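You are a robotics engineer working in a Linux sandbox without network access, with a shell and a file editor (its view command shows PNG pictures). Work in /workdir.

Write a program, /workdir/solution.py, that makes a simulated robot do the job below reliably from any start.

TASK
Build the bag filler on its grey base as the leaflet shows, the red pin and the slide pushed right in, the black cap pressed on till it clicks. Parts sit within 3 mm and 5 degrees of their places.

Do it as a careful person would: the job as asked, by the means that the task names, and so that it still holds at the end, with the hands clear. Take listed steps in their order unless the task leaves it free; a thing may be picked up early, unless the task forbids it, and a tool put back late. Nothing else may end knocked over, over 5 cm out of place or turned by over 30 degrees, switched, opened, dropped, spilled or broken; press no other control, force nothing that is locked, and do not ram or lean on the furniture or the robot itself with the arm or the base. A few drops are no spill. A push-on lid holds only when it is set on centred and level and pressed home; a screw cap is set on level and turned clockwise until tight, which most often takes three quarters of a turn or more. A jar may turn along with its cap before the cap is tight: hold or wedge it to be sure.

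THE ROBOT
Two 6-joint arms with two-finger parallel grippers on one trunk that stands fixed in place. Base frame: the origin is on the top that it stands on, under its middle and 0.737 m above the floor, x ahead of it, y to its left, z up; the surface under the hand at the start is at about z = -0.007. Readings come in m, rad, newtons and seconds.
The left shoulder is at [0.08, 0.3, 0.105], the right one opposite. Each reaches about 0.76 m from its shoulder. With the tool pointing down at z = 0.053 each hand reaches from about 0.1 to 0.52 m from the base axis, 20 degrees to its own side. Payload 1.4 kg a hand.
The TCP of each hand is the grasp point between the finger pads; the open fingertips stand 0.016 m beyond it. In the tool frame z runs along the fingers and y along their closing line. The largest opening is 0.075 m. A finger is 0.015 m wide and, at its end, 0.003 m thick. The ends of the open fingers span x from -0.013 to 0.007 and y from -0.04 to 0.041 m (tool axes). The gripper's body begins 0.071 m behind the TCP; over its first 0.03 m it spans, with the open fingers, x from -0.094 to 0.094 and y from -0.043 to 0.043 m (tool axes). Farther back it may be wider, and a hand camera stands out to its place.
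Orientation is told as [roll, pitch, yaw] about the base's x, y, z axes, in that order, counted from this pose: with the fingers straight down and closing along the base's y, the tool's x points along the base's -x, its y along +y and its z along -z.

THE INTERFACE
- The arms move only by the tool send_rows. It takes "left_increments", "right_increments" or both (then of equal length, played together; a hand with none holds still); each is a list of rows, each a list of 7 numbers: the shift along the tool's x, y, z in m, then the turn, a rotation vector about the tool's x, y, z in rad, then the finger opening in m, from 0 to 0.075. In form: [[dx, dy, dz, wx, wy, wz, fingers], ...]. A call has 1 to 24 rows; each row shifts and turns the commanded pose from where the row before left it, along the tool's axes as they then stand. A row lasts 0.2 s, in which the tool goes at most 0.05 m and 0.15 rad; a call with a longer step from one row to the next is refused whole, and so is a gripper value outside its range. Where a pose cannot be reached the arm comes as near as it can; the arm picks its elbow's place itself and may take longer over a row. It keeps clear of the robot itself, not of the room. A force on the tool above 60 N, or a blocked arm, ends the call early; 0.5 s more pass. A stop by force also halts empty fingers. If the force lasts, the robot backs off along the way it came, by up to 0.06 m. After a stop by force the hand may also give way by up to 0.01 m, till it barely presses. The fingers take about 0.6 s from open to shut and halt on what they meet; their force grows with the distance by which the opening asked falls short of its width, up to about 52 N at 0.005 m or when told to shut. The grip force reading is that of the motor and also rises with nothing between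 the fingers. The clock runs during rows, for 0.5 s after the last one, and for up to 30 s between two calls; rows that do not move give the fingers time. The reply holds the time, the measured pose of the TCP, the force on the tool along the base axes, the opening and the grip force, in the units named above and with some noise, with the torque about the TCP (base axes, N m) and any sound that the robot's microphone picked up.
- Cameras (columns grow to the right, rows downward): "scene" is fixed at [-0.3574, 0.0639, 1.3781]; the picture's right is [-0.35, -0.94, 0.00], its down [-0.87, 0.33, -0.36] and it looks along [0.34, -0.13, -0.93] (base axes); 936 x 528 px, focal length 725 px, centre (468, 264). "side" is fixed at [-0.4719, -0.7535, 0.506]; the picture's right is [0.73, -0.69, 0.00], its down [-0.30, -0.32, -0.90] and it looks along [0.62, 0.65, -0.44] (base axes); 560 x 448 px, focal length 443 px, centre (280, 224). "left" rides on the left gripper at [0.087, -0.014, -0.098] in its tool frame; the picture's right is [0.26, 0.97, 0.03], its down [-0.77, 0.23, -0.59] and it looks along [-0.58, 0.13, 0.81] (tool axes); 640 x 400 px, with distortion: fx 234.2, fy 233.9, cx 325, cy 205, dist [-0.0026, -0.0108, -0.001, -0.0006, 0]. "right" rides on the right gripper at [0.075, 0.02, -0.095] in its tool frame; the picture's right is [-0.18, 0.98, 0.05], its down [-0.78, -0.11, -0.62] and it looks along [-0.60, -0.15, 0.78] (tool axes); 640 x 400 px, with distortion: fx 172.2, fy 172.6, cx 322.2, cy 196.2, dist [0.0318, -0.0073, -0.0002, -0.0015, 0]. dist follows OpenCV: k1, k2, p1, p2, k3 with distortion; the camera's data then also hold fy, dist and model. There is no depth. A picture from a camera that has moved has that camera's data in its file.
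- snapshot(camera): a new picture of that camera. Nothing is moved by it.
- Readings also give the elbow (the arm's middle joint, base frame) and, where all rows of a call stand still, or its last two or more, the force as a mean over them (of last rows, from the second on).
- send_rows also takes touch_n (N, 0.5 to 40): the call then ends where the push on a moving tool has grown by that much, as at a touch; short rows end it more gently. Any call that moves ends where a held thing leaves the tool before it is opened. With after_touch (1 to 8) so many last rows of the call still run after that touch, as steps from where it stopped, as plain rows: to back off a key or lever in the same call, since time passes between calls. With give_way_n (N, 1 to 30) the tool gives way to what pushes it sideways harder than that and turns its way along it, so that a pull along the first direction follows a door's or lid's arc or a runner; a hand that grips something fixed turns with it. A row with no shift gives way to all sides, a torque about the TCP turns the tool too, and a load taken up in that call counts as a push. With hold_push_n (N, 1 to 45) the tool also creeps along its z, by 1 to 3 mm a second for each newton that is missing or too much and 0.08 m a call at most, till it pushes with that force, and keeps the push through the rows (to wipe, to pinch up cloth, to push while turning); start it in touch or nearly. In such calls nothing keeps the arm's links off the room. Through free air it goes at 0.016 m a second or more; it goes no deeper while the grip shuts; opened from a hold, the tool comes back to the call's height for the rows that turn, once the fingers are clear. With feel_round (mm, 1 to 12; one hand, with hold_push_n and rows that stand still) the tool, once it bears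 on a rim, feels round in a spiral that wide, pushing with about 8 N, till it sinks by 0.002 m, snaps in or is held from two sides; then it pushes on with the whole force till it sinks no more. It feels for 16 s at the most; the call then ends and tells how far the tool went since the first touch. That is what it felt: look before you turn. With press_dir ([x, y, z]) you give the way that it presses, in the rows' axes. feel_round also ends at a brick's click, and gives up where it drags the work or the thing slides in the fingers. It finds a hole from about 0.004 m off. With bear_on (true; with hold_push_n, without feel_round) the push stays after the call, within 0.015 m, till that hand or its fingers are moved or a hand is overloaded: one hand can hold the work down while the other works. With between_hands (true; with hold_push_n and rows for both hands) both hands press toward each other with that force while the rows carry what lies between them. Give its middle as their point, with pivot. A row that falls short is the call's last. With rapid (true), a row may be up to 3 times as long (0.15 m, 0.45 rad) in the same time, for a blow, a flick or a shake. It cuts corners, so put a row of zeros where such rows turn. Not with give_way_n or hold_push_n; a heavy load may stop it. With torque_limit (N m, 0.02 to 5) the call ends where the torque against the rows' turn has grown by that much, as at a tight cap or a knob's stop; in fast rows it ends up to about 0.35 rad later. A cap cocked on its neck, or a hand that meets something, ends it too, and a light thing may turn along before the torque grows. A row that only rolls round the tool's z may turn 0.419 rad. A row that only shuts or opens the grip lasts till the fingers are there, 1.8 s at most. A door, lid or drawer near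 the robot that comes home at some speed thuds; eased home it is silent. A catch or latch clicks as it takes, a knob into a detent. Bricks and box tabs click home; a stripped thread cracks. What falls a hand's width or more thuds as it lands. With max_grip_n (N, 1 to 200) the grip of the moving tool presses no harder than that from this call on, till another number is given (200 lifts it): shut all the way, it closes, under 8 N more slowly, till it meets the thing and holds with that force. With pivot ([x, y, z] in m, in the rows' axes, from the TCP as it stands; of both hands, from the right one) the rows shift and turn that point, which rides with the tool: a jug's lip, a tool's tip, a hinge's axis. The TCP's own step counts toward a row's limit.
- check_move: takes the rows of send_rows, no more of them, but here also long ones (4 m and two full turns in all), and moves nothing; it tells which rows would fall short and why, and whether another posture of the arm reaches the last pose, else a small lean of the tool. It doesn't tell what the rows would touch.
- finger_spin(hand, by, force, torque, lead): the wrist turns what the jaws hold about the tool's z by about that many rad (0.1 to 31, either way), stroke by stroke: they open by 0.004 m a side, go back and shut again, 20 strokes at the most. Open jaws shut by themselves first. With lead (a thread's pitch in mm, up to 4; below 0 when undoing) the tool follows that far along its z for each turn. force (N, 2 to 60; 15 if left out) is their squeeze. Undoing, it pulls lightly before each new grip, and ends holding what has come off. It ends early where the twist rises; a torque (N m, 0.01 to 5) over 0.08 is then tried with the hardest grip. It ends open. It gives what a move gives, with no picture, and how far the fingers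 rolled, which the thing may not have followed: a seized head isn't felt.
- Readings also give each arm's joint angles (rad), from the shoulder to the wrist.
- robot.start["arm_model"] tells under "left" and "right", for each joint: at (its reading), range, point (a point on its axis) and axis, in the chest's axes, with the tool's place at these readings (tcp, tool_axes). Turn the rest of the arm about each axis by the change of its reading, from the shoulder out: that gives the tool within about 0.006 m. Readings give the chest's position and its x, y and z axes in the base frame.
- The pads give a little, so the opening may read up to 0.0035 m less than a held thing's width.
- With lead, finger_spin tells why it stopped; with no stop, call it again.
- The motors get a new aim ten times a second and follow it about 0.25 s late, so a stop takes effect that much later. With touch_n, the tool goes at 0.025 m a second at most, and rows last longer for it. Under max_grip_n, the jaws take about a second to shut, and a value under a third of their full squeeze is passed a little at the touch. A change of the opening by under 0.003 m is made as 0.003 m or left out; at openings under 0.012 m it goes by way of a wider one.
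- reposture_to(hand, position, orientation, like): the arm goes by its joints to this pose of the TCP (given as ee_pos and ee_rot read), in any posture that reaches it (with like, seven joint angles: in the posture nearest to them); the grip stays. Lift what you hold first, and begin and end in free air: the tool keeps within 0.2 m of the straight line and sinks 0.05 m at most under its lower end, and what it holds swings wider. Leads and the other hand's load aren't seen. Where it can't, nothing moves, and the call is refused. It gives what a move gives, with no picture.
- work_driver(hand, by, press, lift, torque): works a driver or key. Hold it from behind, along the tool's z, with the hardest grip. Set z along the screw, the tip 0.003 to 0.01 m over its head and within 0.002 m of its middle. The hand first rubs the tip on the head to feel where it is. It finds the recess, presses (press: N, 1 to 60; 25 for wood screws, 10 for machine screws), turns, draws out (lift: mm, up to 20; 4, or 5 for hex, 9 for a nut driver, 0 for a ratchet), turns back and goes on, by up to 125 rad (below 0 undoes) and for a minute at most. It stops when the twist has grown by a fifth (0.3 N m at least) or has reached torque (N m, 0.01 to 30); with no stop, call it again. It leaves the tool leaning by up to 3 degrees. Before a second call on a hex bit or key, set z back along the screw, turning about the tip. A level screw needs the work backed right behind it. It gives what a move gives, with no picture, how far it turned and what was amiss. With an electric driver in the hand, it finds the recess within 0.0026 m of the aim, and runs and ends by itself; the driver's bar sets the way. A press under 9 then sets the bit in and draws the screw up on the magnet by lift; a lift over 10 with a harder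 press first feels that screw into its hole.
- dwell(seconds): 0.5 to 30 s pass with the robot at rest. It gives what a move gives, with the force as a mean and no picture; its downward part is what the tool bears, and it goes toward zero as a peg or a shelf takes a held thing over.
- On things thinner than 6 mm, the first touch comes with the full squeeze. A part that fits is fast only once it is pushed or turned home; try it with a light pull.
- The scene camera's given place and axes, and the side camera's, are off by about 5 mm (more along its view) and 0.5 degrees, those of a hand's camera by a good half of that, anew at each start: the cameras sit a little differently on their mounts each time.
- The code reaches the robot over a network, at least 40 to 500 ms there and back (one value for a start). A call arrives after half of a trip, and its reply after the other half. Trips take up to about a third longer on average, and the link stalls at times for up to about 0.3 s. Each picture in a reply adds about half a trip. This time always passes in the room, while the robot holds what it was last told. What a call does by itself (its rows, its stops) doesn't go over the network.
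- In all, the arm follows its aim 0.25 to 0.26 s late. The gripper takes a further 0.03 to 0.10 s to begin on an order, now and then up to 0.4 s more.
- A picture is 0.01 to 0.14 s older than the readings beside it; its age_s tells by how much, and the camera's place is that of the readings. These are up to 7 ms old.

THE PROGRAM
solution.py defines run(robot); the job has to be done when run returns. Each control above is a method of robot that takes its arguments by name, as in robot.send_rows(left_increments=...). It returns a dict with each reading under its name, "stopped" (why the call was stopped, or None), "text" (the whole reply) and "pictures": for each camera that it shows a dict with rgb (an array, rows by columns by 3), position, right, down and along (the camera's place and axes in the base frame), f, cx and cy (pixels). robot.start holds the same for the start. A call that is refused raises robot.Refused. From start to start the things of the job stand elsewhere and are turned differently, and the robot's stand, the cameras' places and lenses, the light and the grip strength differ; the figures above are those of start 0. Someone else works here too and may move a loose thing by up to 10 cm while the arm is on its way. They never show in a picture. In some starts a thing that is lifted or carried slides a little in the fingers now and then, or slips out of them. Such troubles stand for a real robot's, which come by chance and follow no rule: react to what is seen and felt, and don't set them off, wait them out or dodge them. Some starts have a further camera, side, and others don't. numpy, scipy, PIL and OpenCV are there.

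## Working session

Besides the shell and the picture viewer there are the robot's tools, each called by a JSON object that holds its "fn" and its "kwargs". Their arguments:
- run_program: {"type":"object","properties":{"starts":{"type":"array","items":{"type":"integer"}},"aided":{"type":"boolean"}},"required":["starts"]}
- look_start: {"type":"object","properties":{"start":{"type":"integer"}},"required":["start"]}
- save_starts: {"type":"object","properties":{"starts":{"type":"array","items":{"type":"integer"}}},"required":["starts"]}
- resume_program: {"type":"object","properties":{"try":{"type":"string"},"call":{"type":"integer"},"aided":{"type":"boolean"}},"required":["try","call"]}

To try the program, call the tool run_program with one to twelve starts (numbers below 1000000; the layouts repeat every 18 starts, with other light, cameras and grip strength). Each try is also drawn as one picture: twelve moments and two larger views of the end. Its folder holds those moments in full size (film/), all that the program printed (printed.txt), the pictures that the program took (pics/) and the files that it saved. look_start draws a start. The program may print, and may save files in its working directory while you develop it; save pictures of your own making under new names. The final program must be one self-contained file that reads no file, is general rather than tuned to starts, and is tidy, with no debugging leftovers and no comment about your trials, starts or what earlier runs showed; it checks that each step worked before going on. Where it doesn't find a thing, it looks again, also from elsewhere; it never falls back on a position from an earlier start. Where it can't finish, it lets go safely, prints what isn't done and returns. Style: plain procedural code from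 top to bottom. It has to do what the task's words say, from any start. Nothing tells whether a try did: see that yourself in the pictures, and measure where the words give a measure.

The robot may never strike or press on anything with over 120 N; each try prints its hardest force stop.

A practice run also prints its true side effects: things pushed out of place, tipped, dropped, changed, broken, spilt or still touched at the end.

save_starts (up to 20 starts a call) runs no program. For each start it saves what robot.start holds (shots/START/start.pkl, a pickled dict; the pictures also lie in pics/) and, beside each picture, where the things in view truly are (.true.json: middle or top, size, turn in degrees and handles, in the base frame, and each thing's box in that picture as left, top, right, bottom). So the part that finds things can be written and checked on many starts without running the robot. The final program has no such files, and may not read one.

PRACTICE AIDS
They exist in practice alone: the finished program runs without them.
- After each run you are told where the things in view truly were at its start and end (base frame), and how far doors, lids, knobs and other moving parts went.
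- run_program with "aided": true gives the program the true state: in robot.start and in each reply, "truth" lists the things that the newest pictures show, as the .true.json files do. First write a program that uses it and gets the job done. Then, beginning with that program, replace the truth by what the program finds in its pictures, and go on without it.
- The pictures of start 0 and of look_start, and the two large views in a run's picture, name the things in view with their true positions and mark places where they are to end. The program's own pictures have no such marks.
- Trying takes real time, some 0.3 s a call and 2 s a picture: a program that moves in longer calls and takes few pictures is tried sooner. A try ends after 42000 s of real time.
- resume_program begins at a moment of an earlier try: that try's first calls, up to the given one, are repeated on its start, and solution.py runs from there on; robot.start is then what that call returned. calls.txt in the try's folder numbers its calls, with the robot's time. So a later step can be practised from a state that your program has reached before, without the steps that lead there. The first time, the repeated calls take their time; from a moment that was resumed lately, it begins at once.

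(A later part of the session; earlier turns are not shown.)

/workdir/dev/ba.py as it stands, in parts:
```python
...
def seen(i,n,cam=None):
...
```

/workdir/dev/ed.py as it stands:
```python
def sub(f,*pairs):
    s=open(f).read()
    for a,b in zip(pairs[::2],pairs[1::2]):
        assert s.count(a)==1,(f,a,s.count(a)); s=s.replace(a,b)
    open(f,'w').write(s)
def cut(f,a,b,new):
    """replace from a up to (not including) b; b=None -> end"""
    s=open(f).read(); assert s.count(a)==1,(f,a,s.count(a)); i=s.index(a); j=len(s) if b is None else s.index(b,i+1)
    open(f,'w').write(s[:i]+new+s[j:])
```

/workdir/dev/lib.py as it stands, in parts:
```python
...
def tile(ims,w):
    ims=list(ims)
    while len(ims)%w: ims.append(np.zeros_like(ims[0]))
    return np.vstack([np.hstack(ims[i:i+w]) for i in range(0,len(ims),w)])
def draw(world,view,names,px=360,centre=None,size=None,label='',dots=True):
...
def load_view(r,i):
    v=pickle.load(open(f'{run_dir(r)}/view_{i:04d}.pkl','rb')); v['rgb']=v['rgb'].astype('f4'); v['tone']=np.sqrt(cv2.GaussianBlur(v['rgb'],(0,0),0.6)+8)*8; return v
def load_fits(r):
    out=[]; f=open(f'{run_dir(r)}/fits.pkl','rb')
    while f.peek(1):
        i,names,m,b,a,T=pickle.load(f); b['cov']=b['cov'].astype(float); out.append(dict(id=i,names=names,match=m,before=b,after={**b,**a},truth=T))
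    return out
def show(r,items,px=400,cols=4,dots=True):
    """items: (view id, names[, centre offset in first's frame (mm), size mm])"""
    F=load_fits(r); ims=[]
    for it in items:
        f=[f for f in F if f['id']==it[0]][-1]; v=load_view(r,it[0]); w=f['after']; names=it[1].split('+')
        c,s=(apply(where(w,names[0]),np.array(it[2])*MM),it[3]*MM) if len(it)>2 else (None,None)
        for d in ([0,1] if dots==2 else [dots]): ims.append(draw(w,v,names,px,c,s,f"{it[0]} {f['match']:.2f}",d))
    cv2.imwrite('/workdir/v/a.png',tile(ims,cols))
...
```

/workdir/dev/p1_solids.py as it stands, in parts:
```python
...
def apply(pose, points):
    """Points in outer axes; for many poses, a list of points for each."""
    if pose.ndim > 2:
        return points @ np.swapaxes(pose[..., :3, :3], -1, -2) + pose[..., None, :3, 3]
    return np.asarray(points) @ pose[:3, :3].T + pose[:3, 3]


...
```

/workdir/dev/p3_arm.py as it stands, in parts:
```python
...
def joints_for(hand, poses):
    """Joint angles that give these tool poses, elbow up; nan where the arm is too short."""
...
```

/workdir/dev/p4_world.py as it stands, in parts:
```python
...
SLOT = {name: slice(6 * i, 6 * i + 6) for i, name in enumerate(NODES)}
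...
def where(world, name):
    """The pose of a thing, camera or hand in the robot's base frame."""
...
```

```bash
cd /workdir/dev; cat p5_fit.py p3a_cam.py; sed -n '/^def run_dir/,$p' lib.py
```

```text
# ---------------------------------------------------------------- fitting known shapes to a picture

def blockers(world, view):
    """Everything that may hide a thing from this camera, as (body, pose)."""
    things = placed(world) + STAND
    for hand in HANDS:
        things += gripper(where(world, hand), world["opening"][hand])
        links = arm_links(world, hand) + [(CAMERA, where(world, hand + " camera"))]
        things += links[:2] if view["camera"] == hand + " camera" else links
    return things


def visible_edges(view, camera, body, pose, things, most=400):
    """The body's edge points and tangents, in its own frame, that the camera sees past the things."""
    points, tangents, outward = all_edges(body, apply(inv(pose), camera[:3, 3]))
    pixels = project(view, apply(inv(camera) @ pose, points))
    seen = in_picture(view, pixels)
    seen[seen] = unhidden(camera[:3, 3], apply(pose, points[seen] + 0.25 * MM * outward[seen]), things)
    keep = np.flatnonzero(seen)[np.sort(np.unique(pixels[seen] // 1.5, axis=0, return_index=True)[1])]
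    keep = keep[::len(keep) // most + 1]
    return points[keep], tangents[keep]


def edge_pixels(view, camera, pose, points, tangents):
    """Pixels and normals of edge points, and how far a small motion of the body shifts each along its normal."""
    outer = apply(pose, points)
    pixels = project(view, apply(inv(camera), outer))
    rates = (project(view, apply(inv(camera), outer[:, None] + 1e-5 * np.eye(3))) - pixels[:, None]) / 1e-5
    normals = unit(np.einsum("nk,nkj->nj", tangents @ pose[:3, :3].T, rates))[:, ::-1] * [1, -1]
    across = np.einsum("nkj,nj->nk", rates, normals)
    return pixels, normals, np.hstack([across, np.cross(outer, across)])


def nearest_edges(view, pixels, normals, width):
    """The offset of the best edge near each point, and a weight from 0 to 1."""
    offsets, strength = edge_offsets(view, pixels, normals, int(2.5 * width) + 1)
    weights = strength * np.exp(-0.5 * (offsets / width) ** 2)
    best = np.arange(len(pixels)), weights.argmax(1)
    return offsets[best], weights[best]


def edge_directions(tone, blur):
    """A picture of the edges' directions as doubled angles, of length near 1 on a clear edge."""
    tone = blurred(tone, 0.7)
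    dx, dy = cv2.Sobel(tone, -1, 1, 0) / 8, cv2.Sobel(tone, -1, 0, 1) / 8
    xx, xy, yy = (dx * dx).sum(2), (dx * dy).sum(2), (dy * dy).sum(2)
    return blurred(np.dstack([xx - yy, 2 * xy]) / (xx + yy + 5)[..., None], blur)


def edge_agreement(directions, pixels, normals):
    """How well the picture's edges run along the given ones, for each set of pixels."""
    found = cv2.remap(directions, pixels.astype(np.float32), None, cv2.INTER_NEAREST)
    doubled = np.stack([normals[:, 0] ** 2 - normals[:, 1] ** 2, 2 * normals[:, 0] * normals[:, 1]], -1)
    return found.reshape(len(found), -1) @ doubled.ravel().astype(np.float32) / len(normals)


def first_guesses(world, view, pieces, count):
    """Tries the pieces, as one rigid whole, all over the range that the filter allows; gives the best steps."""
    camera = where(world, view["camera"])
    outer = np.vstack([apply(where(world, name) @ offset, points) for name, offset, points, _ in pieces])
    found = [edge_pixels(view, camera, where(world, name) @ offset, *edges) for name, offset, *edges in pieces]
    some = slice(None, None, len(outer) // 160 + 1)
    outer, normals, rows = outer[some], np.vstack([f[1] for f in found])[some], np.vstack([f[2] for f in found])[some]
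    relative = influence(world, pieces[0][0]) - influence(world, view["camera"])
    variances, modes = np.linalg.eigh(relative @ world["cov"] @ relative.T)
    modes = modes * np.sqrt(np.maximum(variances, 1e-14))
    sizes, mix = np.linalg.eigh((rows @ modes).T @ (rows @ modes) / len(rows))
    modes, sizes = modes @ mix, np.sqrt(np.maximum(sizes, 1e-9))
    spacing = 1.3
    while np.prod(2 * np.floor(3.3 * sizes / spacing) + 1) > 40000:
        spacing *= 1.1
    grid = np.stack(np.meshgrid(*[np.arange(-(3.3 * s // spacing), 3.3 * s // spacing + 1) * spacing / s
                                  for s in sizes]), -1).reshape(-1, 6)
    grid = grid[np.linalg.norm(grid, axis=1) < 3.5]
    twists = grid @ modes.T
    moved = outer + twists[:, None, :3] + np.cross(twists[:, None, 3:], outer)
    pixels = project(view, apply(inv(camera), moved).astype(np.float32))
    scores = edge_agreement(edge_directions(view["tone"], 0.55 * spacing), pixels, normals)
    scores = scores - 0.004 * (grid ** 2).sum(1)
    to_step = world["cov"] @ relative.T @ np.linalg.pinv(relative @ world["cov"] @ relative.T, 1e-10)
    steps = []
    while len(steps) < count and np.isfinite(scores.max()):
        steps.append(to_step @ twists[scores.argmax()])
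        scores[np.linalg.norm((grid - grid[scores.argmax()]) * sizes, axis=1) < max(2.5, 1.5 * spacing)] = -np.inf
    return steps, spacing


def settle_fit(world, view, pieces, step, widths):
    """Draws the pieces' edges onto the picture's. Gives the step, what it tells, and each piece's edge weights."""
    for width in widths:
        trial = corrected(world, step)
        camera, on_camera = where(trial, view["camera"]), influence(trial, view["camera"])
        information, pull, matches = 0, 0, []
        for name, offset, points, tangents in pieces:
            pixels, normals, rows = edge_pixels(view, camera, where(trial, name) @ offset, points, tangents)
            offsets, weights = nearest_edges(view, pixels, normals, width)
            matches.append(weights)
            weighted = rows.T * weights * min(1.0, 40 / len(points)) / 0.5 ** 2
            relative = influence(trial, name) - on_camera
            information = information + relative.T @ (weighted @ rows) @ relative
            pull = pull + relative.T @ (weighted @ offsets)
        after = np.linalg.solve(np.eye(len(step)) + world["cov"] @ information, world["cov"])
        step = after @ (pull + information @ step)
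    return step, (after + after.T) / 2, matches


def edge_pieces(world, view, shapes):
    """The visible edges of shapes given as (name of what carries it, offset from that, body)."""
    camera, things = where(world, view["camera"]), blockers(world, view)
    pieces = [(name, offset, *visible_edges(view, camera, body, where(world, name) @ offset, things))
              for name, offset, body in shapes]
    return [piece for piece in pieces if len(piece[2]) >= 12]


def match_of(weights):
    """The mean weight of the edges, drawn toward that of a chance fit where they are few."""
    return np.concatenate(weights + [np.full(15, 0.35)]).mean()


def fit(world, view, shapes):
    """Fits the shapes to the picture. Gives how well their edges match, from 0 to 1, and the world with that fit."""
    pieces = edge_pieces(world, view, shapes)
    if not pieces:
        return 0.0, world
    steps, spacing = first_guesses(world, view, pieces, 4)
    inverse, tried = np.linalg.pinv(world["cov"], 1e-11, hermitian=True), []
    for step in steps:
        pieces = edge_pieces(corrected(world, step), view, shapes)
        if pieces:
            step, _, matches = settle_fit(world, view, pieces, step, [1.3 * spacing, spacing, 1.3, 1.0, 1.0])
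            tried.append((match_of(matches) - 0.004 * step @ inverse @ step, step))
    step = max(tried, key=lambda t: t[0])[1] if tried else steps[0]
    pieces = edge_pieces(corrected(world, step), view, shapes)
    if not pieces:
        return 0.0, world
    step, cov, matches = settle_fit(world, view, pieces, step, [1.0] * 4)
    return match_of(matches), {**corrected(world, step), "cov": cov}


def shapes_of(names):
    return [(name, np.eye(4), BODY[name]) for name in names]


def fit_fingers(world, view, hand):
    """Finds how the hand's camera sits, from the fingers that it sees."""
    shapes = [(hand, shift(0, side * world["opening"][hand] / 2, 0), FINGER[side]) for side in FINGER]
    match, fitted = fit(world, view, shapes)
    if match > 0.55:
        world.update(fitted)
    return match


# ---------------------------------------------------------------- pictures

def blurred(image, width):
    return cv2.GaussianBlur(image, (0, 0), width)


def view_of(picture):
    """A picture with its lens and the pose of its camera as reported."""
    axes = np.array([picture["right"], picture["down"], picture["along"]], float).T
    rgb = picture["rgb"].astype(np.float32)
    return {"rgb": rgb, "tone": np.sqrt(blurred(rgb, 0.6) + 8) * 8,
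            "pose": pose_of(Rotation.from_matrix(axes).as_matrix(), picture["position"]),
            "f": np.array([picture["f"], picture.get("fy", picture["f"])]),
            "centre": np.array([picture["cx"], picture["cy"]]) - 0.5, "dist": picture.get("dist", np.zeros(5))}


def project(view, points):
    """Pixels of points given in the camera's frame."""
    k1, k2, p1, p2, k3 = view["dist"]
    depth = np.maximum(points[..., 2], 1e-4)
    x, y = points[..., 0] / depth, points[..., 1] / depth
    r2 = np.minimum(x * x + y * y, 1.3 * float(np.sum((view["centre"] / view["f"]) ** 2)))
    gain = 1 + r2 * (k1 + r2 * (k2 + r2 * k3))
    bent = np.stack([x * gain + 2 * p1 * x * y + p2 * (r2 + 2 * x * x),
                     y * gain + 2 * p2 * x * y + p1 * (r2 + 2 * y * y)], -1)
    return bent * view["f"] + view["centre"]


def in_picture(view, pixels, border=3):
    return np.all((pixels > border) & (pixels < np.array(view["rgb"].shape[1::-1]) - 1 - border), -1)


def sample(image, pixels):
    pixels = np.clip(pixels, -9999, 9999).astype(np.float32)
    return cv2.remap(image, pixels[..., 0], pixels[..., 1], cv2.INTER_CUBIC, borderMode=cv2.BORDER_REPLICATE)


def edge_offsets(view, pixels, normals, span):
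    """Along each normal: the offsets, in pixels, of the edges in the picture, and their strengths from 0 to 1."""
    steps = np.arange(-span - 1, span + 1.01, 0.5)
    along = normals[:, ::-1] * [1, -1]
    colours = sum(sample(view["tone"], (pixels + side * along)[:, None] + steps[:, None] * normals[:, None])
                  for side in (-1.2, 0, 1.2)) / 3
    slope = np.linalg.norm(colours[:, 2:] - colours[:, :-2], axis=2)
    left, middle, right = slope[:, :-2], slope[:, 1:-1], slope[:, 2:]
    peak = (middle > left) & (middle >= right)
    offsets = steps[2:-2] + 0.25 * np.clip((left - right) / np.minimum(left - 2 * middle + right, -1e-6), -1, 1)
    return offsets, peak * middle ** 2 / (middle ** 2 + 3.0 ** 2)


def run_dir(r): return glob.glob(f'/workdir/runs/{r}*')[0]
def load_view(r,i):
    v=pickle.load(open(f'{run_dir(r)}/view_{i:04d}.pkl','rb')); v['rgb']=v['rgb'].astype('f4'); v['tone']=np.sqrt(cv2.GaussianBlur(v['rgb'],(0,0),0.6)+8)*8; return v
def load_fits(r):
    out=[]; f=open(f'{run_dir(r)}/fits.pkl','rb')
    while f.peek(1):
        i,names,m,b,a,T=pickle.load(f); b['cov']=b['cov'].astype(float); out.append(dict(id=i,names=names,match=m,before=b,after={**b,**a},truth=T))
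    return out
def show(r,items,px=400,cols=4,dots=True):
    """items: (view id, names[, centre offset in first's frame (mm), size mm])"""
    F=load_fits(r); ims=[]
    for it in items:
        f=[f for f in F if f['id']==it[0]][-1]; v=load_view(r,it[0]); w=f['after']; names=it[1].split('+')
        c,s=(apply(where(w,names[0]),np.array(it[2])*MM),it[3]*MM) if len(it)>2 else (None,None)
        for d in ([0,1] if dots==2 else [dots]): ims.append(draw(w,v,names,px,c,s,f"{it[0]} {f['match']:.2f}",d))
    cv2.imwrite('/workdir/v/a.png',tile(ims,cols))
def load_survey(s):
    st,V,T=pickle.load(open(glob.glob(f'/workdir/runs/*_start{s}/survey.pkl')[-1],'rb'))
    for v in V: v['rgb']=cv2.imdecode(v['rgb'],1).astype('f4'); v['tone']=np.sqrt(cv2.GaussianBlur(v['rgb'],(0,0),0.6)+8)*8
    r=Stub.__new__(Stub); r.start=st; return r,V,{**truth(s),**T}
def joint_log(r):
    """per send_rows call: n, hand, commanded joints per row, measured joints before and after, reply"""
    L=pickle.load(open(run_dir(r)+'/log.pkl','rb')); out=[]; aim={}; last={}
    s=int(run_dir(r).split('start')[-1]); 
    if os.path.exists(run_dir(r)+'/start.pkl'): st=pickle.load(open(run_dir(r)+'/start.pkl','rb'))
    else: st={h:read_pose(Stub(s).start,h) for h in HANDS}
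    aim=dict(st); last=dict(st)
    for n,name,kw,rep in L:
        if name!='send_rows': continue
        h='left' if 'left_increments' in kw else 'right'; P=[aim[h]]
        for row in kw[h+'_increments']: P.append(P[-1]@nudged(np.eye(4),np.array(row[:6])))
        now=read_pose(rep,h); out.append((n,h,joints_for(h,np.array(P)),joints_for(h,last[h]),joints_for(h,now),rep)); last[h]=now
        aim[h]=now if rep['stopped'] or 'out of reach' in rep['text'] else P[-1]
    return out
def joint_read(rep,h):
    q=np.array(rep[h+'_joint angles']); s=HANDS[h]; return np.array([-s*q[0],q[1],q[3]-np.pi/2,q[4],s*(q[5]-np.pi/2),-s*q[6]])
```

```bash
cd /workdir/dev; sed -n '/checkpoint dish/,/checkpoint column/p' ../runs/021_start1/log.txt | grep -v "out of reach" | cut -c1-150 | head -64
```

```text
[40] == checkpoint dish 180s
[43]  see r43 dish 56 76 moved [5.0 -9.5 0.9 -0.1 -0.7 -0.0] err [2.8 0.3 -0.6] yaw 1.6 tilt 0.7/0
[43] dish ('left', 'cost', np.float64(0.4726028380677554), 'spots', 0, array([0.0, 0.0, 23.0]), array([0.0, 0.0, -1.0]), array([0.0, 1.0, 0.0]))
[48]  see l48 dish 69 68 moved [-3.2 3.8 1.1 0.2 0.2 0.2] err [-0.4 4.1 0.4] yaw 1.7 tilt 0.5/0
[50]  see l50 dish 78 78 moved [-0.0 0.7 0.3 0.1 0.1 0.0] err [-0.5 4.8 0.7] yaw 1.8 tilt 0.5/0
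[54]  see l54 dish 78 78 71 56 moved [0.0 -0.9 -0.2 -0.6 0.0 -0.0] err [-2.0 6.2 0.5] yaw 1.9 tilt 0.3/0
[56]  see l56 dish 80 79 79 51 moved [0.2 -0.5 -0.4 -0.2 -0.4 -0.0] err [-2.4 1.7 1.1] yaw 1.6 tilt 7.1/7
[59]  see l59 base 78 78 78 moved [-3.7 0.4 0.3 -0.1 0.0 0.3] err [-4.0 3.8 0.1] yaw 1.2 tilt 0.4/0
[61]  see r61 base 59 58 56 moved [0.1 0.1 0.2 0.0 0.0 0.2] err [-3.9 3.9 0.3] yaw 1.4 tilt 0.4/0
[61]  see r61,l59 dish 66/74 67/78 58/35 55/51 moved [-1.2 1.5 2.1 1.1 1.2 -0.1] err [-3.2 3.3 0.5] yaw 1.0 tilt 2.1/1
[63]  hover [1.4 1.6 10.6 2.8 -2.7 -0.1]
[64]  touch [3.5 1.7 5.5 3.2 -3.2 0.2]
[65]  drag  [0.6 -0.2 5.7 3.4 -3.3 0.3]
[66]  erect [-1.9 -0.8 2.8 -0.1 0.4 -0.1]
[67]  push  [-1.0 -0.4 2.5 0.4 -0.1 -0.0] [1.9, -0.4, 4.4]
[68]  relax [-0.8 -0.7 2.6 0.3 -0.0 -0.2]
[71]  see l71 base 76 77 77 moved [0.2 0.4 0.3 -0.0 0.0 -0.0] err [-4.4 4.0 0.2] yaw 1.3 tilt 0.5/0
[73]  see r73 base 56 60 61 moved [0.2 0.1 0.1 0.0 -0.0 0.0] err [-4.2 4.1 0.3] yaw 1.4 tilt 0.5/0
[73]  see r73,l71 dish 65/72 70/68 57/35 60/35 moved [-0.0 -0.1 -0.7 -0.5 0.3 -0.2] err [-3.6 3.5 0.3] yaw 0.9 tilt 1.0/1
[75]  hover [-1.8 1.9 9.9 3.0 2.5 -0.0]
[76]  touch [-0.2 2.4 5.3 3.7 2.4 -0.2]
[77]  drag  [1.2 1.1 5.9 3.5 2.7 -0.2]
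[78]  erect [0.6 0.5 4.7 0.6 -0.1 0.1]
[79]  push  [0.2 1.0 4.0 0.8 -0.2 -0.1] [-0.1, -1.1, 7.4]
[80]  relax [0.0 1.0 4.3 0.8 -0.1 -0.1]
[83]  see l83 base 75 72 76 moved [0.0 0.2 0.2 -0.0 0.0 -0.0] err [-4.5 4.3 0.3] yaw 1.4 tilt 0.5/0
[85]  see r85 base 57 59 60 moved [0.1 0.0 0.1 0.0 -0.0 0.0] err [-4.4 4.3 0.3] yaw 1.4 tilt 0.5/0
[85]  see r85,l83 dish 63/76 64/76 62/35 62/38 moved [-0.1 -0.2 0.1 -0.8 -0.1 0.1] err [-3.6 4.1 0.4] yaw 0.9 tilt 1.1/1
[86]  hover [1.7 -1.9 10.7 -2.6 -3.0 0.2]
[87]  touch [1.8 -0.3 4.6 -2.3 -3.0 0.4]
[88]  drag  [0.8 1.3 4.6 -2.3 -3.2 0.0]
[89]  erect [0.5 3.2 7.0 0.8 0.2 0.2]
[90]  push  [1.4 0.2 6.2 0.2 -0.2 0.2] [1.7, 0.8, 6.5]
[91]  relax [1.3 0.1 6.4 0.0 -0.2 0.2]
[94]  see l94 base 75 75 75 moved [0.0 0.0 0.1 -0.0 0.0 -0.0] err [-4.6 4.3 0.2] yaw 1.4 tilt 0.5/0
[97]  see r97 base 48 49 48 moved [5.6 4.2 0.0 0.0 0.0 0.2] err [1.0 8.5 0.2] yaw 1.6 tilt 0.5/0
[97]  see r97,l94 dish 67/80 69/79 58/41 59/51 moved [0.1 -0.1 0.3 0.9 -0.0 0.1] err [-3.7 4.5 1.1] yaw 1.6 tilt 1.4/2
[99]  hover [-2.6 -1.4 10.7 -2.9 3.0 -0.1]
[100]  touch [-0.8 -0.4 6.5 -2.0 2.5 -0.0]
[101]  drag  [5.6 5.1 5.9 -1.3 1.8 0.0]
[102]  erect [4.9 5.4 6.2 1.9 -1.4 -0.0]
[103]  push  [1.0 2.4 5.0 0.9 -0.3 0.2] [0.6, -1.5, 4.8]
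[104]  push  [1.3 2.4 4.1 1.1 -0.4 0.0] [0.9, -2.4, 7.3]
[105]  relax [1.6 2.3 4.4 1.1 -0.4 -0.1]
[108]  see l108 base 67 77 71 moved [-2.2 -2.6 0.1 -0.0 0.0 -0.3] err [-4.5 5.2 0.4] yaw 1.7 tilt 0.5/0
[111]  see l108 dish 80 80 78 57 moved [0.2 -0.6 -0.1 0.7 -0.2 0.3] err [-3.2 3.8 0.3] yaw 2.0 tilt 0.6/1
[113]  hover [1.4 1.2 10.0 2.7 -2.9 0.0]
[114]  touch [1.0 4.3 4.0 4.1 -2.6 0.2]
[115]  drag  [0.1 3.0 4.5 4.0 -3.0 -0.2]
[116]  erect [0.1 1.7 4.5 0.7 0.2 0.0]
[117]  push  [0.6 2.1 4.0 0.8 -0.2 0.2] [0.6, 0.2, 7.2]
[118]  relax [0.3 2.6 3.9 0.8 -0.2 0.3]
[119] set down
[121]  see l121 dish 81 79 79 60 moved [-0.0 0.1 -0.5 0.4 -0.2 -0.2] err [-2.1 11.2 0.8] yaw 1.0 tilt 8.7/9
[123]  see l123 dish 76 78 78 64 moved [-0.2 -0.1 0.1 -0.1 0.1 -0.2] err [-3.2 10.3 0.8] yaw 1.3 tilt 0.9/1
[132]  see l132 dish 80 80 moved [-0.4 -0.4 0.2 -0.1 0.3 0.5] err [-4.1 9.4 1.7] yaw 1.7 tilt 0.2/0
[132] dish ('left', 'cost', np.float64(0.36364303798518727), 'spots', 0, array([0.0, 0.0, 23.0]), array([0.0, 0.0, -1.0]), array([0.0, 1.0, 0.0]))
[136]  see l136 dish 82 84 moved [0.0 0.3 -0.0 -0.1 -0.2 0.2] err [-4.2 9.7 1.7] yaw 1.9 tilt 0.5/0
[138]  see l138 dish 81 81 moved [-0.0 0.1 -0.1 -0.2 -0.1 0.1] err [-4.2 9.8 1.6] yaw 2.0 tilt 0.6/0
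[142]  see l142 dish 74 77 76 71 moved [-0.7 -0.1 0.2 -0.6 0.9 -0.5] err [-4.7 9.6 2.3] yaw 1.4 tilt 1.5/0
[144]  see l144 dish 74 76 77 50 moved [-0.1 0.1 0.3 -0.1 -0.5 -0.1] err [-2.9 4.9 1.7] yaw 0.9 tilt 7.5/8
[147]  see l147 base 77 77 70 moved [0.1 0.1 0.2 -0.0 0.0 -0.0] err [-4.6 5.3 0.5] yaw 1.6 tilt 0.5/0
[149]  see r149 base 48 50 50 moved [-7.9 -4.1 0.0 0.0 -0.0 -0.1] err [-12.5 1.2 0.5] yaw 1.5 tilt 0.5/0
[149]  see r149,l147 dish 74/77 74/74 74/74 66/56 moved [0.3 -0.8 0.3 -0.3 0.0 -0.0] err [-3.4 4.7 1.4] yaw 0.9 tilt 0.3/1
```

```bash
cd /workdir/dev; export OMP_NUM_THREADS=1 OPENBLAS_NUM_THREADS=1; cat > t.py <<'E'
from lib import *
c=(20,-42,16)
show('021_start1',[(59,'base+dish',c,130),(61,'base+dish',c,130),(97,'base+dish',c,200)],440,4,2); a=cv2.imread('../v/a.png')
show('021_start0',[(48,'base',c,130)],440,2,2); b=cv2.imread('../v/a.png'); a[440:,880:]=b; cv2.imwrite('../v/a.png',a)
E
python3 t.py; for r in 018_start3 021_start9 021_start15; do sed -n '/checkpoint dish/,/checkpoint column/p' ../runs/$r/log.txt | grep "hover\|touch\|drag\|erect\|push\|relax\|let go" | cut -c1-100; done
```

```text
[69]  hover [1.8 1.4 10.7 2.9 -2.7 0.1]
[70]  touch [4.8 2.7 4.2 3.7 -3.6 -0.1]
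[71]  drag  [2.4 -1.8 3.2 2.7 -3.3 -0.2]
[72]  erect [1.7 -3.3 0.6 -0.6 -0.2 -0.2]
[73]  push  [2.6 -2.0 0.4 0.1 -0.8 -0.0] [1.7, -1.1, 2.7]
[74]  relax [2.7 -2.2 0.4 -0.1 -0.8 -0.0]
[79] let go True [-1.1 -0.8 0.3 -0.4 -0.5 -0.0] 0.4543694807116599
[79] let go True [-1.1 -0.8 0.3 -0.4 -0.5 -0.0] 0.4543694807116599
[68]  hover [1.6 1.6 10.5 2.9 -3.0 -0.3]
[69]  touch [2.1 2.1 3.7 3.5 -3.0 0.1]
[70]  drag  [0.2 -1.0 2.4 3.1 -2.8 0.1]
[71]  erect [-0.2 -1.4 0.2 -0.2 0.2 0.0]
[72]  push  [0.1 -0.9 0.2 -0.2 0.1 0.1] [2.2, -0.5, 2.5]
[73]  relax [0.4 -1.1 0.2 -0.3 -0.0 0.0]
[78] let go True [-0.5 -2.8 0.4 -0.8 -1.0 0.3] 1.0219415933671616
[81] let go True [0.7 -0.6 1.1 -1.0 1.2 0.8] 0.5529961203183776
[63]  hover [-2.4 2.8 11.0 3.0 3.1 0.2]
[64]  touch [-0.3 2.9 4.7 3.3 3.0 -0.4]
[65]  drag  [1.4 0.0 4.2 3.3 2.9 -0.2]
[66]  erect [2.0 -0.8 -0.2 -0.4 -0.2 -0.3]
[67]  push  [1.1 0.2 0.2 0.2 0.1 -0.2] [3.9, -2.3, 2.3]
[68]  relax [1.1 -0.1 0.1 0.2 -0.0 -0.2]
[73] let go True [0.6 -1.6 0.2 -0.4 1.1 -0.0] 0.6008045854260377
[73] let go True [0.6 -1.6 0.2 -0.4 1.1 -0.0] 0.6008045854260377
```

View /workdir/v/a.png

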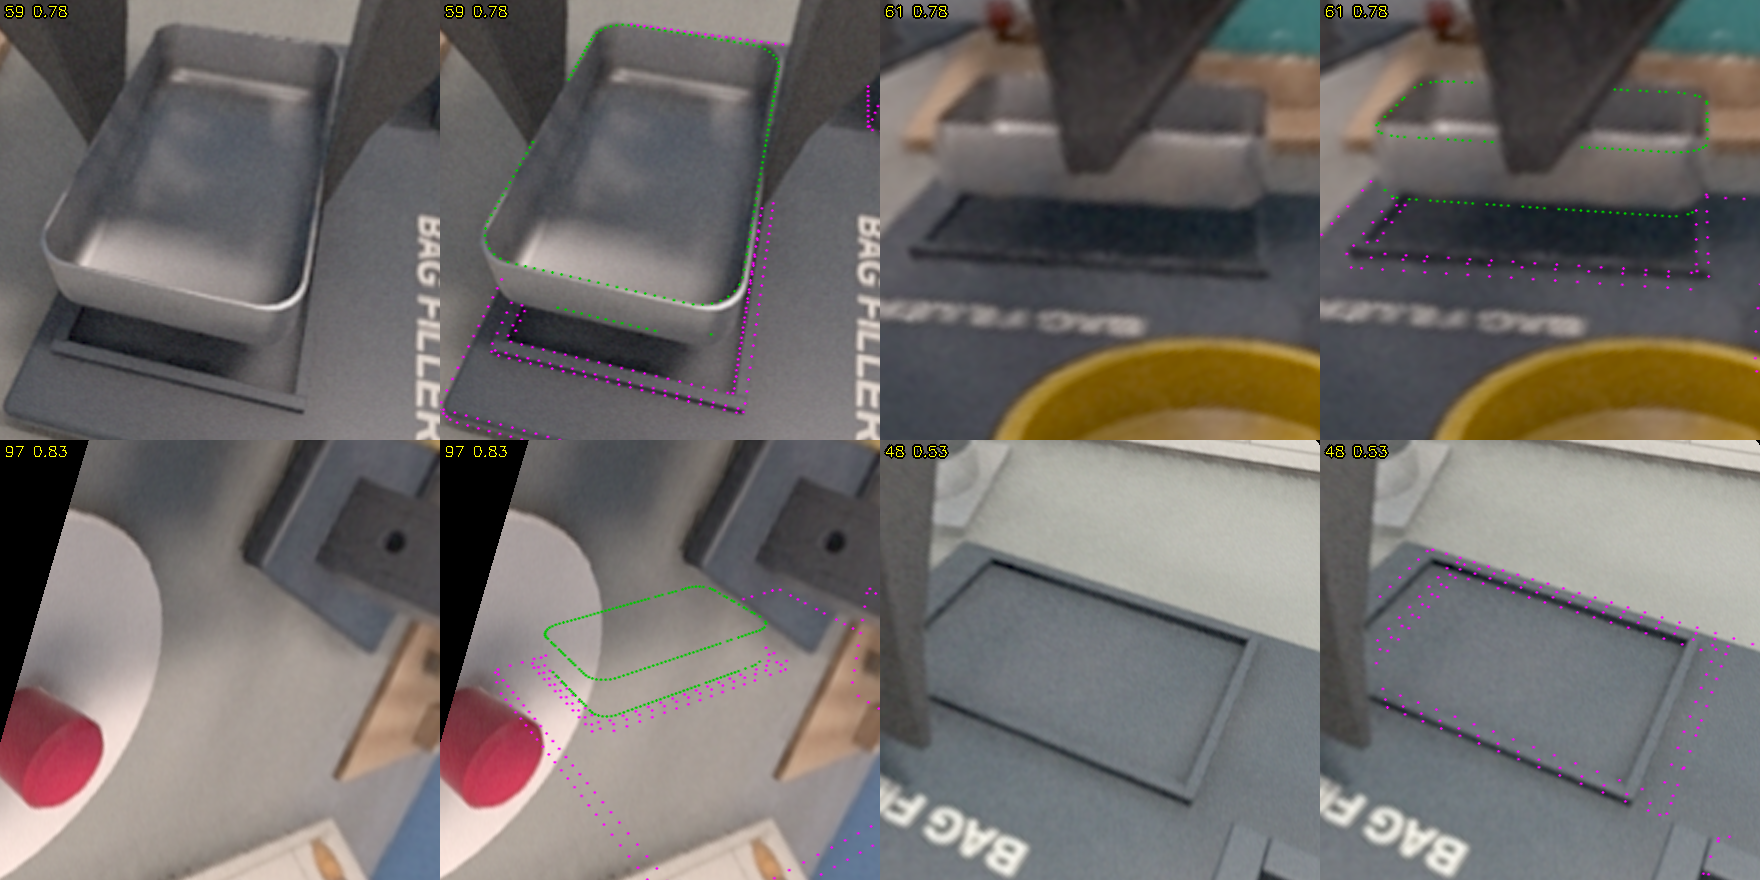

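```bash
cd /workdir/dev; export OMP_NUM_THREADS=1 OPENBLAS_NUM_THREADS=1; cat > t.py <<'E'
from lib import *
F=load_fits('021_start1'); print([f['id'] for f in F])
for f in F:
    if f['id']==97: print(f['names'],f['match'],f['after']['read']['right'][:3,3],load_view('021_start1',97)['read']['right'][:3,3], where(f['after'],'base')[:3,3])
v=load_view('021_start1',97); cv2.imwrite('../v/a.png',v['rgb'][...,::-1])
E
python3 t.py; sed -n '/^def draw/,/^def /p' lib.py; ls -la ../runs/021_start1 | head -20; tail -5 ../runs/021_start1/log.txt | cut -c1-200; cat ../runs/021_start1/printed.txt | tail
```

```text
[5, 7, 10, 12, 15, 17, 20, 22, 25, 27, 30, 33, 35, 38, 40, 43, 47, 49, 54, 56, 59, 61, 61, 59, 72, 73, 72, 73, 76, 78, 82, 84, 89, 91, 95, 97, 99, 99, 97, 95, 113, 114, 113, 114, 117, 120, 123, 126, 129, 133, 135, 140, 148, 151, 154, 157, 161, 163, 167, 175]
['base', 'dish'] 0.741086496753741 [ 0.4  -0.11  0.1 ] [ 0.4  -0.11  0.1 ] [ 0.31  0.04 -0.  ]
['column'] 0.8331375870869524 [ 0.27 -0.11  0.11] [ 0.4  -0.11  0.1 ] [ 0.31  0.04 -0.  ]
def draw(world,view,names,px=360,centre=None,size=None,label='',dots=True):
    cam=where(world,view['camera']); n=names[0]
    c=apply(where(world,n),BODY[n]['middle']) if centre is None else centre; size=size or BODY[n]['radius']*2.3+.01
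    e=cam[:3,3]; z=unit(c-e); x=unit(np.cross(z,[0.001,0,1])); y=np.cross(z,x)
    a,b=np.meshgrid(*[np.linspace(-size/2,size/2,px)]*2)
    uv=project(view,apply(inv(cam),c+a[...,None]*x+b[...,None]*y)); im=sample(view['rgb'],uv)*in_picture(view,uv,0)[...,None]
    im=((im.clip(0,255)/255)**0.65*255).astype('u1')[...,::-1].copy()
    for k,(n,o,P,T) in enumerate(edge_pieces(world,view,shapes_of([n for n in names if known(world,n)])) if dots else []):
        d=apply(where(world,n),P)-e; d=d/(d@z)[:,None]*np.linalg.norm(c-e)
        for u,v in zip(d@x,d@y): cv2.circle(im,(int(((u/size+.5)*(px-1))*16),int(((v/size+.5)*(px-1))*16)),12,[(255,0,255),(0,200,0),(0,120,255)][k%3],-1,cv2.LINE_AA,4)
    cv2.putText(im,str(label),(4,16),0,0.5,(0,0,0),3); cv2.putText(im,str(label),(4,16),0,0.5,(0,255,255),1)
    return im
U=np.array([1e3]*3+[57.3]*3)
LAYOUTS=[0,1,2,3,4,5,24,7,8,9,10,11,12,13,14,15,16,17]
def true_world(s):
total 110716
drwxr-xr-x  4 agent agent    4096 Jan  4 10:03 .
drwxr-xr-x 36 agent agent    4096 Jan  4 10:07 ..
-rw-r--r--  1 agent agent    8051 Jan  1  1970 calls.txt
-rw-r--r--  1 agent agent  135819 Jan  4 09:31 cp_0040_dish.pkl
-rw-r--r--  1 agent agent  135849 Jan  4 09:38 cp_0198_column.pkl
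-rw-r--r--  1 agent agent  135847 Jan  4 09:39 cp_0235_pin.pkl
drwxr-xr-x  2 agent agent    4096 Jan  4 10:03 film
-rw-r--r--  1 agent agent 1427087 Jan  1  1970 film.png
-rw-r--r--  1 agent agent 8503373 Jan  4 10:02 fits.pkl
-rw-r--r--  1 agent agent   19192 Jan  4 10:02 log.txt
drwxr-xr-x  2 agent agent   12288 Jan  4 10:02 pics
-rw-r--r--  1 agent agent       0 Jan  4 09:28 printed.txt
-rw-r--r--  1 agent agent  116814 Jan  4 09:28 solution.py
-rw-r--r--  1 agent agent 1483570 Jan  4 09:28 view_0001.pkl
-rw-r--r--  1 agent agent  768945 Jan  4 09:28 view_0005.pkl
-rw-r--r--  1 agent agent  768946 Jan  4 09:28 view_0007.pkl
-rw-r--r--  1 agent agent 1483570 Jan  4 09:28 view_0008.pkl
-rw-r--r--  1 agent agent  768945 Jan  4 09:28 view_0010.pkl
-rw-r--r--  1 agent agent  768946 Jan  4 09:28 view_0012.pkl
[365] not brought
[365] set down
[368]  see l368 pin 75 74 75 20 moved [-0.0 0.2 -0.1 -0.4 0.3 0.4] err [-12.2 10.6 0.9] yaw 8.9 tilt 85.7/96
[370]  see l370 pin 77 77 77 31 moved [0.1 0.3 -0.2 0.3 -0.2 -0.4] err [-11.8 9.3 0.0] yaw 3.6 tilt 90.2/92
[378]  see l378 pin 63 65 moved [-2.8 -4.2 0.1 -1.7 1.0 0.1] err [-14.7 4.9 -0.5] yaw 2.6 tilt 92.2/90[ WARN:0@0.485] global loadsave.cpp:1063 imwrite_ Unsupported depth image for selected encoder is fallbacked to CV_8U.
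```

```bash
cd /workdir/dev; export OMP_NUM_THREADS=1 OPENBLAS_NUM_THREADS=1; python3 - <<'E'
from ed import *
sub('lib.py',"return glob.glob(f'/workdir/runs/{r}*')[0]","return sorted(glob.glob(f'/workdir/runs/{r}*'))[0]","w=f['after']; names","w={**f['after'],'read':v['read']}; names")
E
cat > t.py <<'E'
from lib import *
c=(20,-42,16)
show('021_start1',[(i,'base+dish',c,130) for i in (59,61,71,85)],440,4,2)
E
python3 t.py
```

```text
(no output)
```

View /workdir/v/a.png

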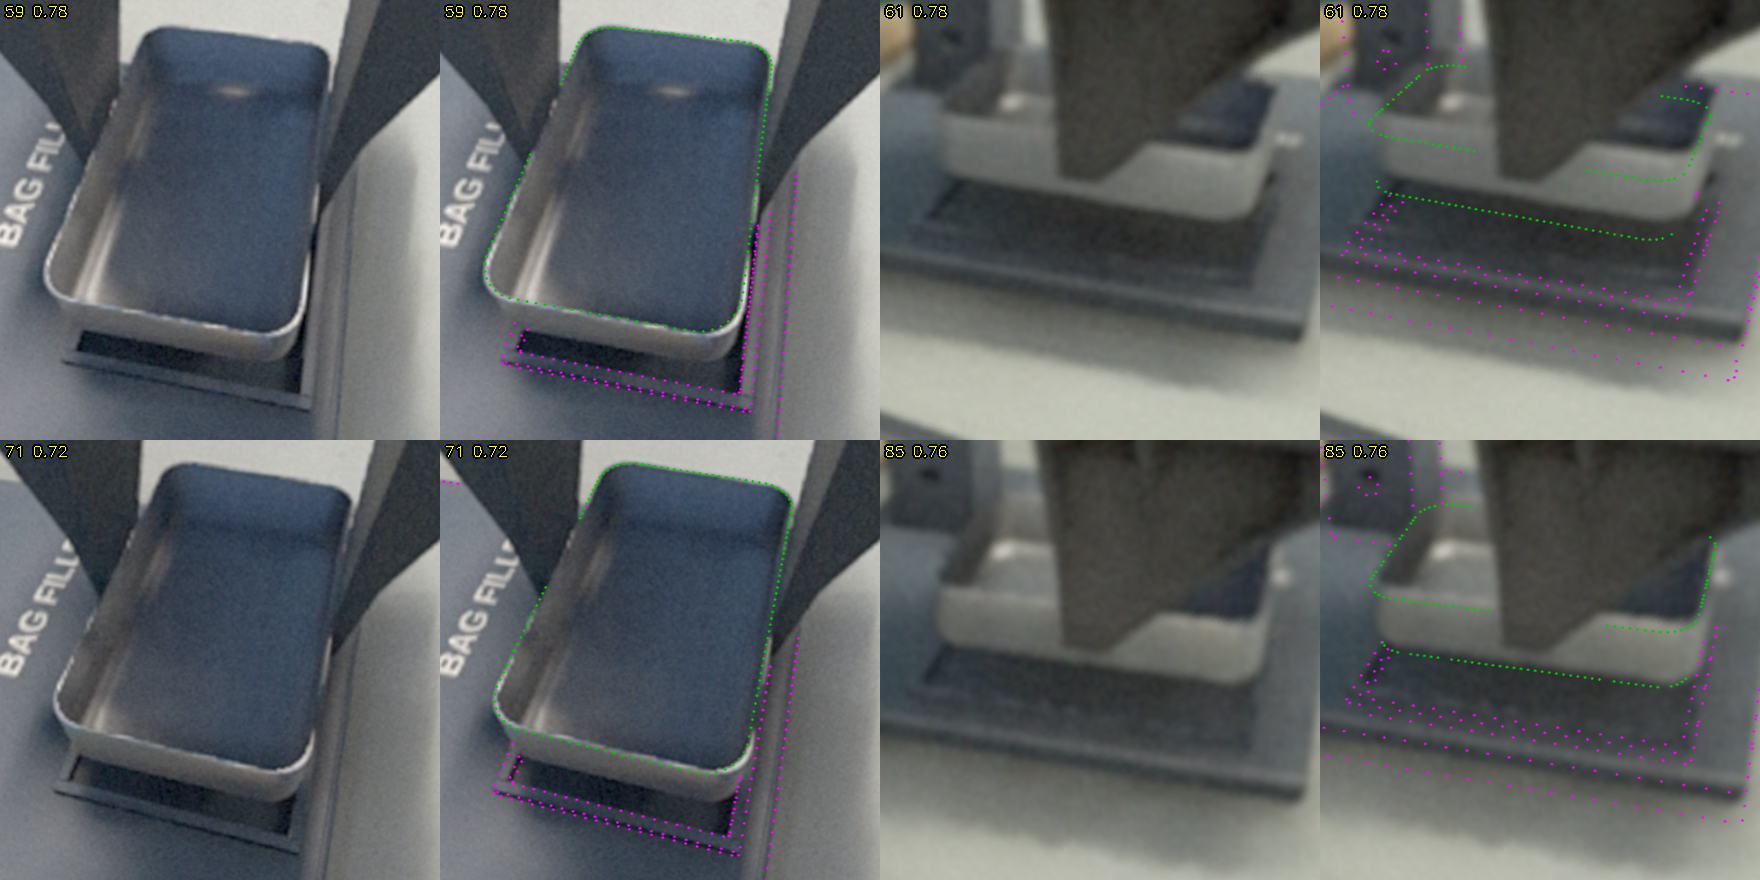

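```bash
cd /workdir/dev; export OMP_NUM_THREADS=1 OPENBLAS_NUM_THREADS=1; cat > t.py <<'E'
from lib import *
r='021_start1'; F=load_fits(r); ims=[]; seen=set()
for f in F:
    if f['id']>150: break
    v=load_view(r,f['id'])
    if v['camera'][0]=='r' and f['id'] not in seen:
        seen.add(f['id']); a=f['after']['value']; sd=np.degrees(np.sqrt(np.diag(f['before']['cov'])[SLOT['right error']]))
        print(f['id'],f['names'][0],'%.2f'%f['match'],'q',joints_for('right',v['read']['right']).round(1),'err',np.degrees(a['right error']).round(1),'play',np.degrees(a['right play']).round(1),'sd',sd.round(1))
        if f['id'] in (61,73,85,97): ims.append(draw(f['after'],v,['base'],440,apply(where(f['after'],'base'),np.array([0,0,.02])),.22,f['id']))
cv2.imwrite('../v/a.png',tile(ims,4))
E
python3 t.py
```

```text
7 head 0.73 q [-0.  -0.2  0.   1.5  0.   0. ] err [ 0.3 -0.6 -0.4 -1.8 -1.  -0.9] play [ 0. -0. -0. -0. -0. -0.] sd [0.4 0.4 0.4 2.  2.5 3.5]
12 head 0.00 q [-0.7 -0.2 -0.   1.5  0.   0. ] err [ 0.2 -0.7 -0.5 -1.4 -0.9 -1.1] play [ 0. -0. -0. -0. -0. -0.] sd [0.4 0.3 0.4 0.6 0.5 0.6]
17 head 0.00 q [-1.3 -0.2  0.   1.5  0.  -0. ] err [ 0.1 -0.9 -0.6 -1.  -0.8 -1.1] play [ 0. -0. -0. -0. -0. -0.] sd [0.4 0.3 0.3 0.6 0.5 0.6]
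22 head 0.68 q [ 0.7 -0.2  0.   1.5  0.   0. ] err [ 0.5 -0.8 -0.5 -1.3 -0.8 -1.5] play [ 0.  0.  0.  0. -0. -0.] sd [0.4 0.3 0.3 0.6 0.5 0.6]
27 head 0.70 q [ 1.5 -0.2  0.   1.5  0.   0. ] err [ 0.7 -1.  -0.4 -1.1 -0.8 -1.3] play [ 0.  -0.   0.1  0.4  0.3 -0.2] sd [0.2 0.2 0.3 0.4 0.3 0.5]
38 base 0.53 q [ 0.9  0.7 -0.4  1.   0.7  1. ] err [ 0.9 -0.6 -0.5 -1.3 -0.9 -1. ] play [-0.   0.1  0.1  0.1 -0.7 -0.1] sd [0.2 0.2 0.3 0.3 0.2 0.4]
40 base 0.56 q [1.1 0.5 0.  0.4 0.2 1.3] err [ 0.9 -0.5 -0.5 -1.2 -0.7 -1.1] play [-0.   0.2  0.2  0.7  0.   0.3] sd [0.2 0.2 0.3 0.3 0.2 0.4]
43 dish 0.76 q [ 1.   0.9 -0.7  1.   0.   1.6] err [ 0.9 -0.4 -0.6 -1.1 -0.7 -1.1] play [0.  0.1 0.1 0.4 0.2 0.1] sd [0.2 0.2 0.3 0.3 0.2 0.4]
61 base 0.59 q [ 1.7  0.5 -0.4  1.2 -0.5  1. ] err [ 1.2 -0.3 -0.7 -1.2 -0.5 -1. ] play [ 0.   0.1  0.1 -0.1  0.7 -0.1] sd [0.1 0.1 0.2 0.3 0.2 0.3]
73 base 0.61 q [ 1.6  0.2  0.3  0.6 -0.5  1.7] err [ 1.3 -0.3 -0.6 -1.2 -0.4 -0.9] play [ 0.1  0.   0.1  0.2  0.7 -0. ] sd [0.1 0.1 0.2 0.3 0.2 0.3]
85 base 0.60 q [ 1.6  0.1  0.3  0.6 -0.4  1.6] err [ 1.3 -0.3 -0.6 -1.2 -0.4 -0.9] play [ 0.   0.1  0.   0.2  0.5 -0.1] sd [0.1 0.1 0.2 0.2 0.2 0.3]
97 base 0.49 q [ 1.1 -0.1  0.6  0.5  0.3  0.4] err [ 1.4 -0.3 -0.5 -1.3 -0.5 -0.9] play [ 0.   0.   0.   0.3 -0.2 -0.2] sd [0.1 0.1 0.2 0.2 0.2 0.3]
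149 base 0.50 q [ 1.  -0.2  1.1 -0.3  0.5  1.2] err [ 1.4 -0.3 -0.5 -1.2 -0.5 -0.9] play [-0.   0.1  0.1  0.5  0.   0.3] sd [0.1 0.1 0.2 0.2 0.2 0.3]
```

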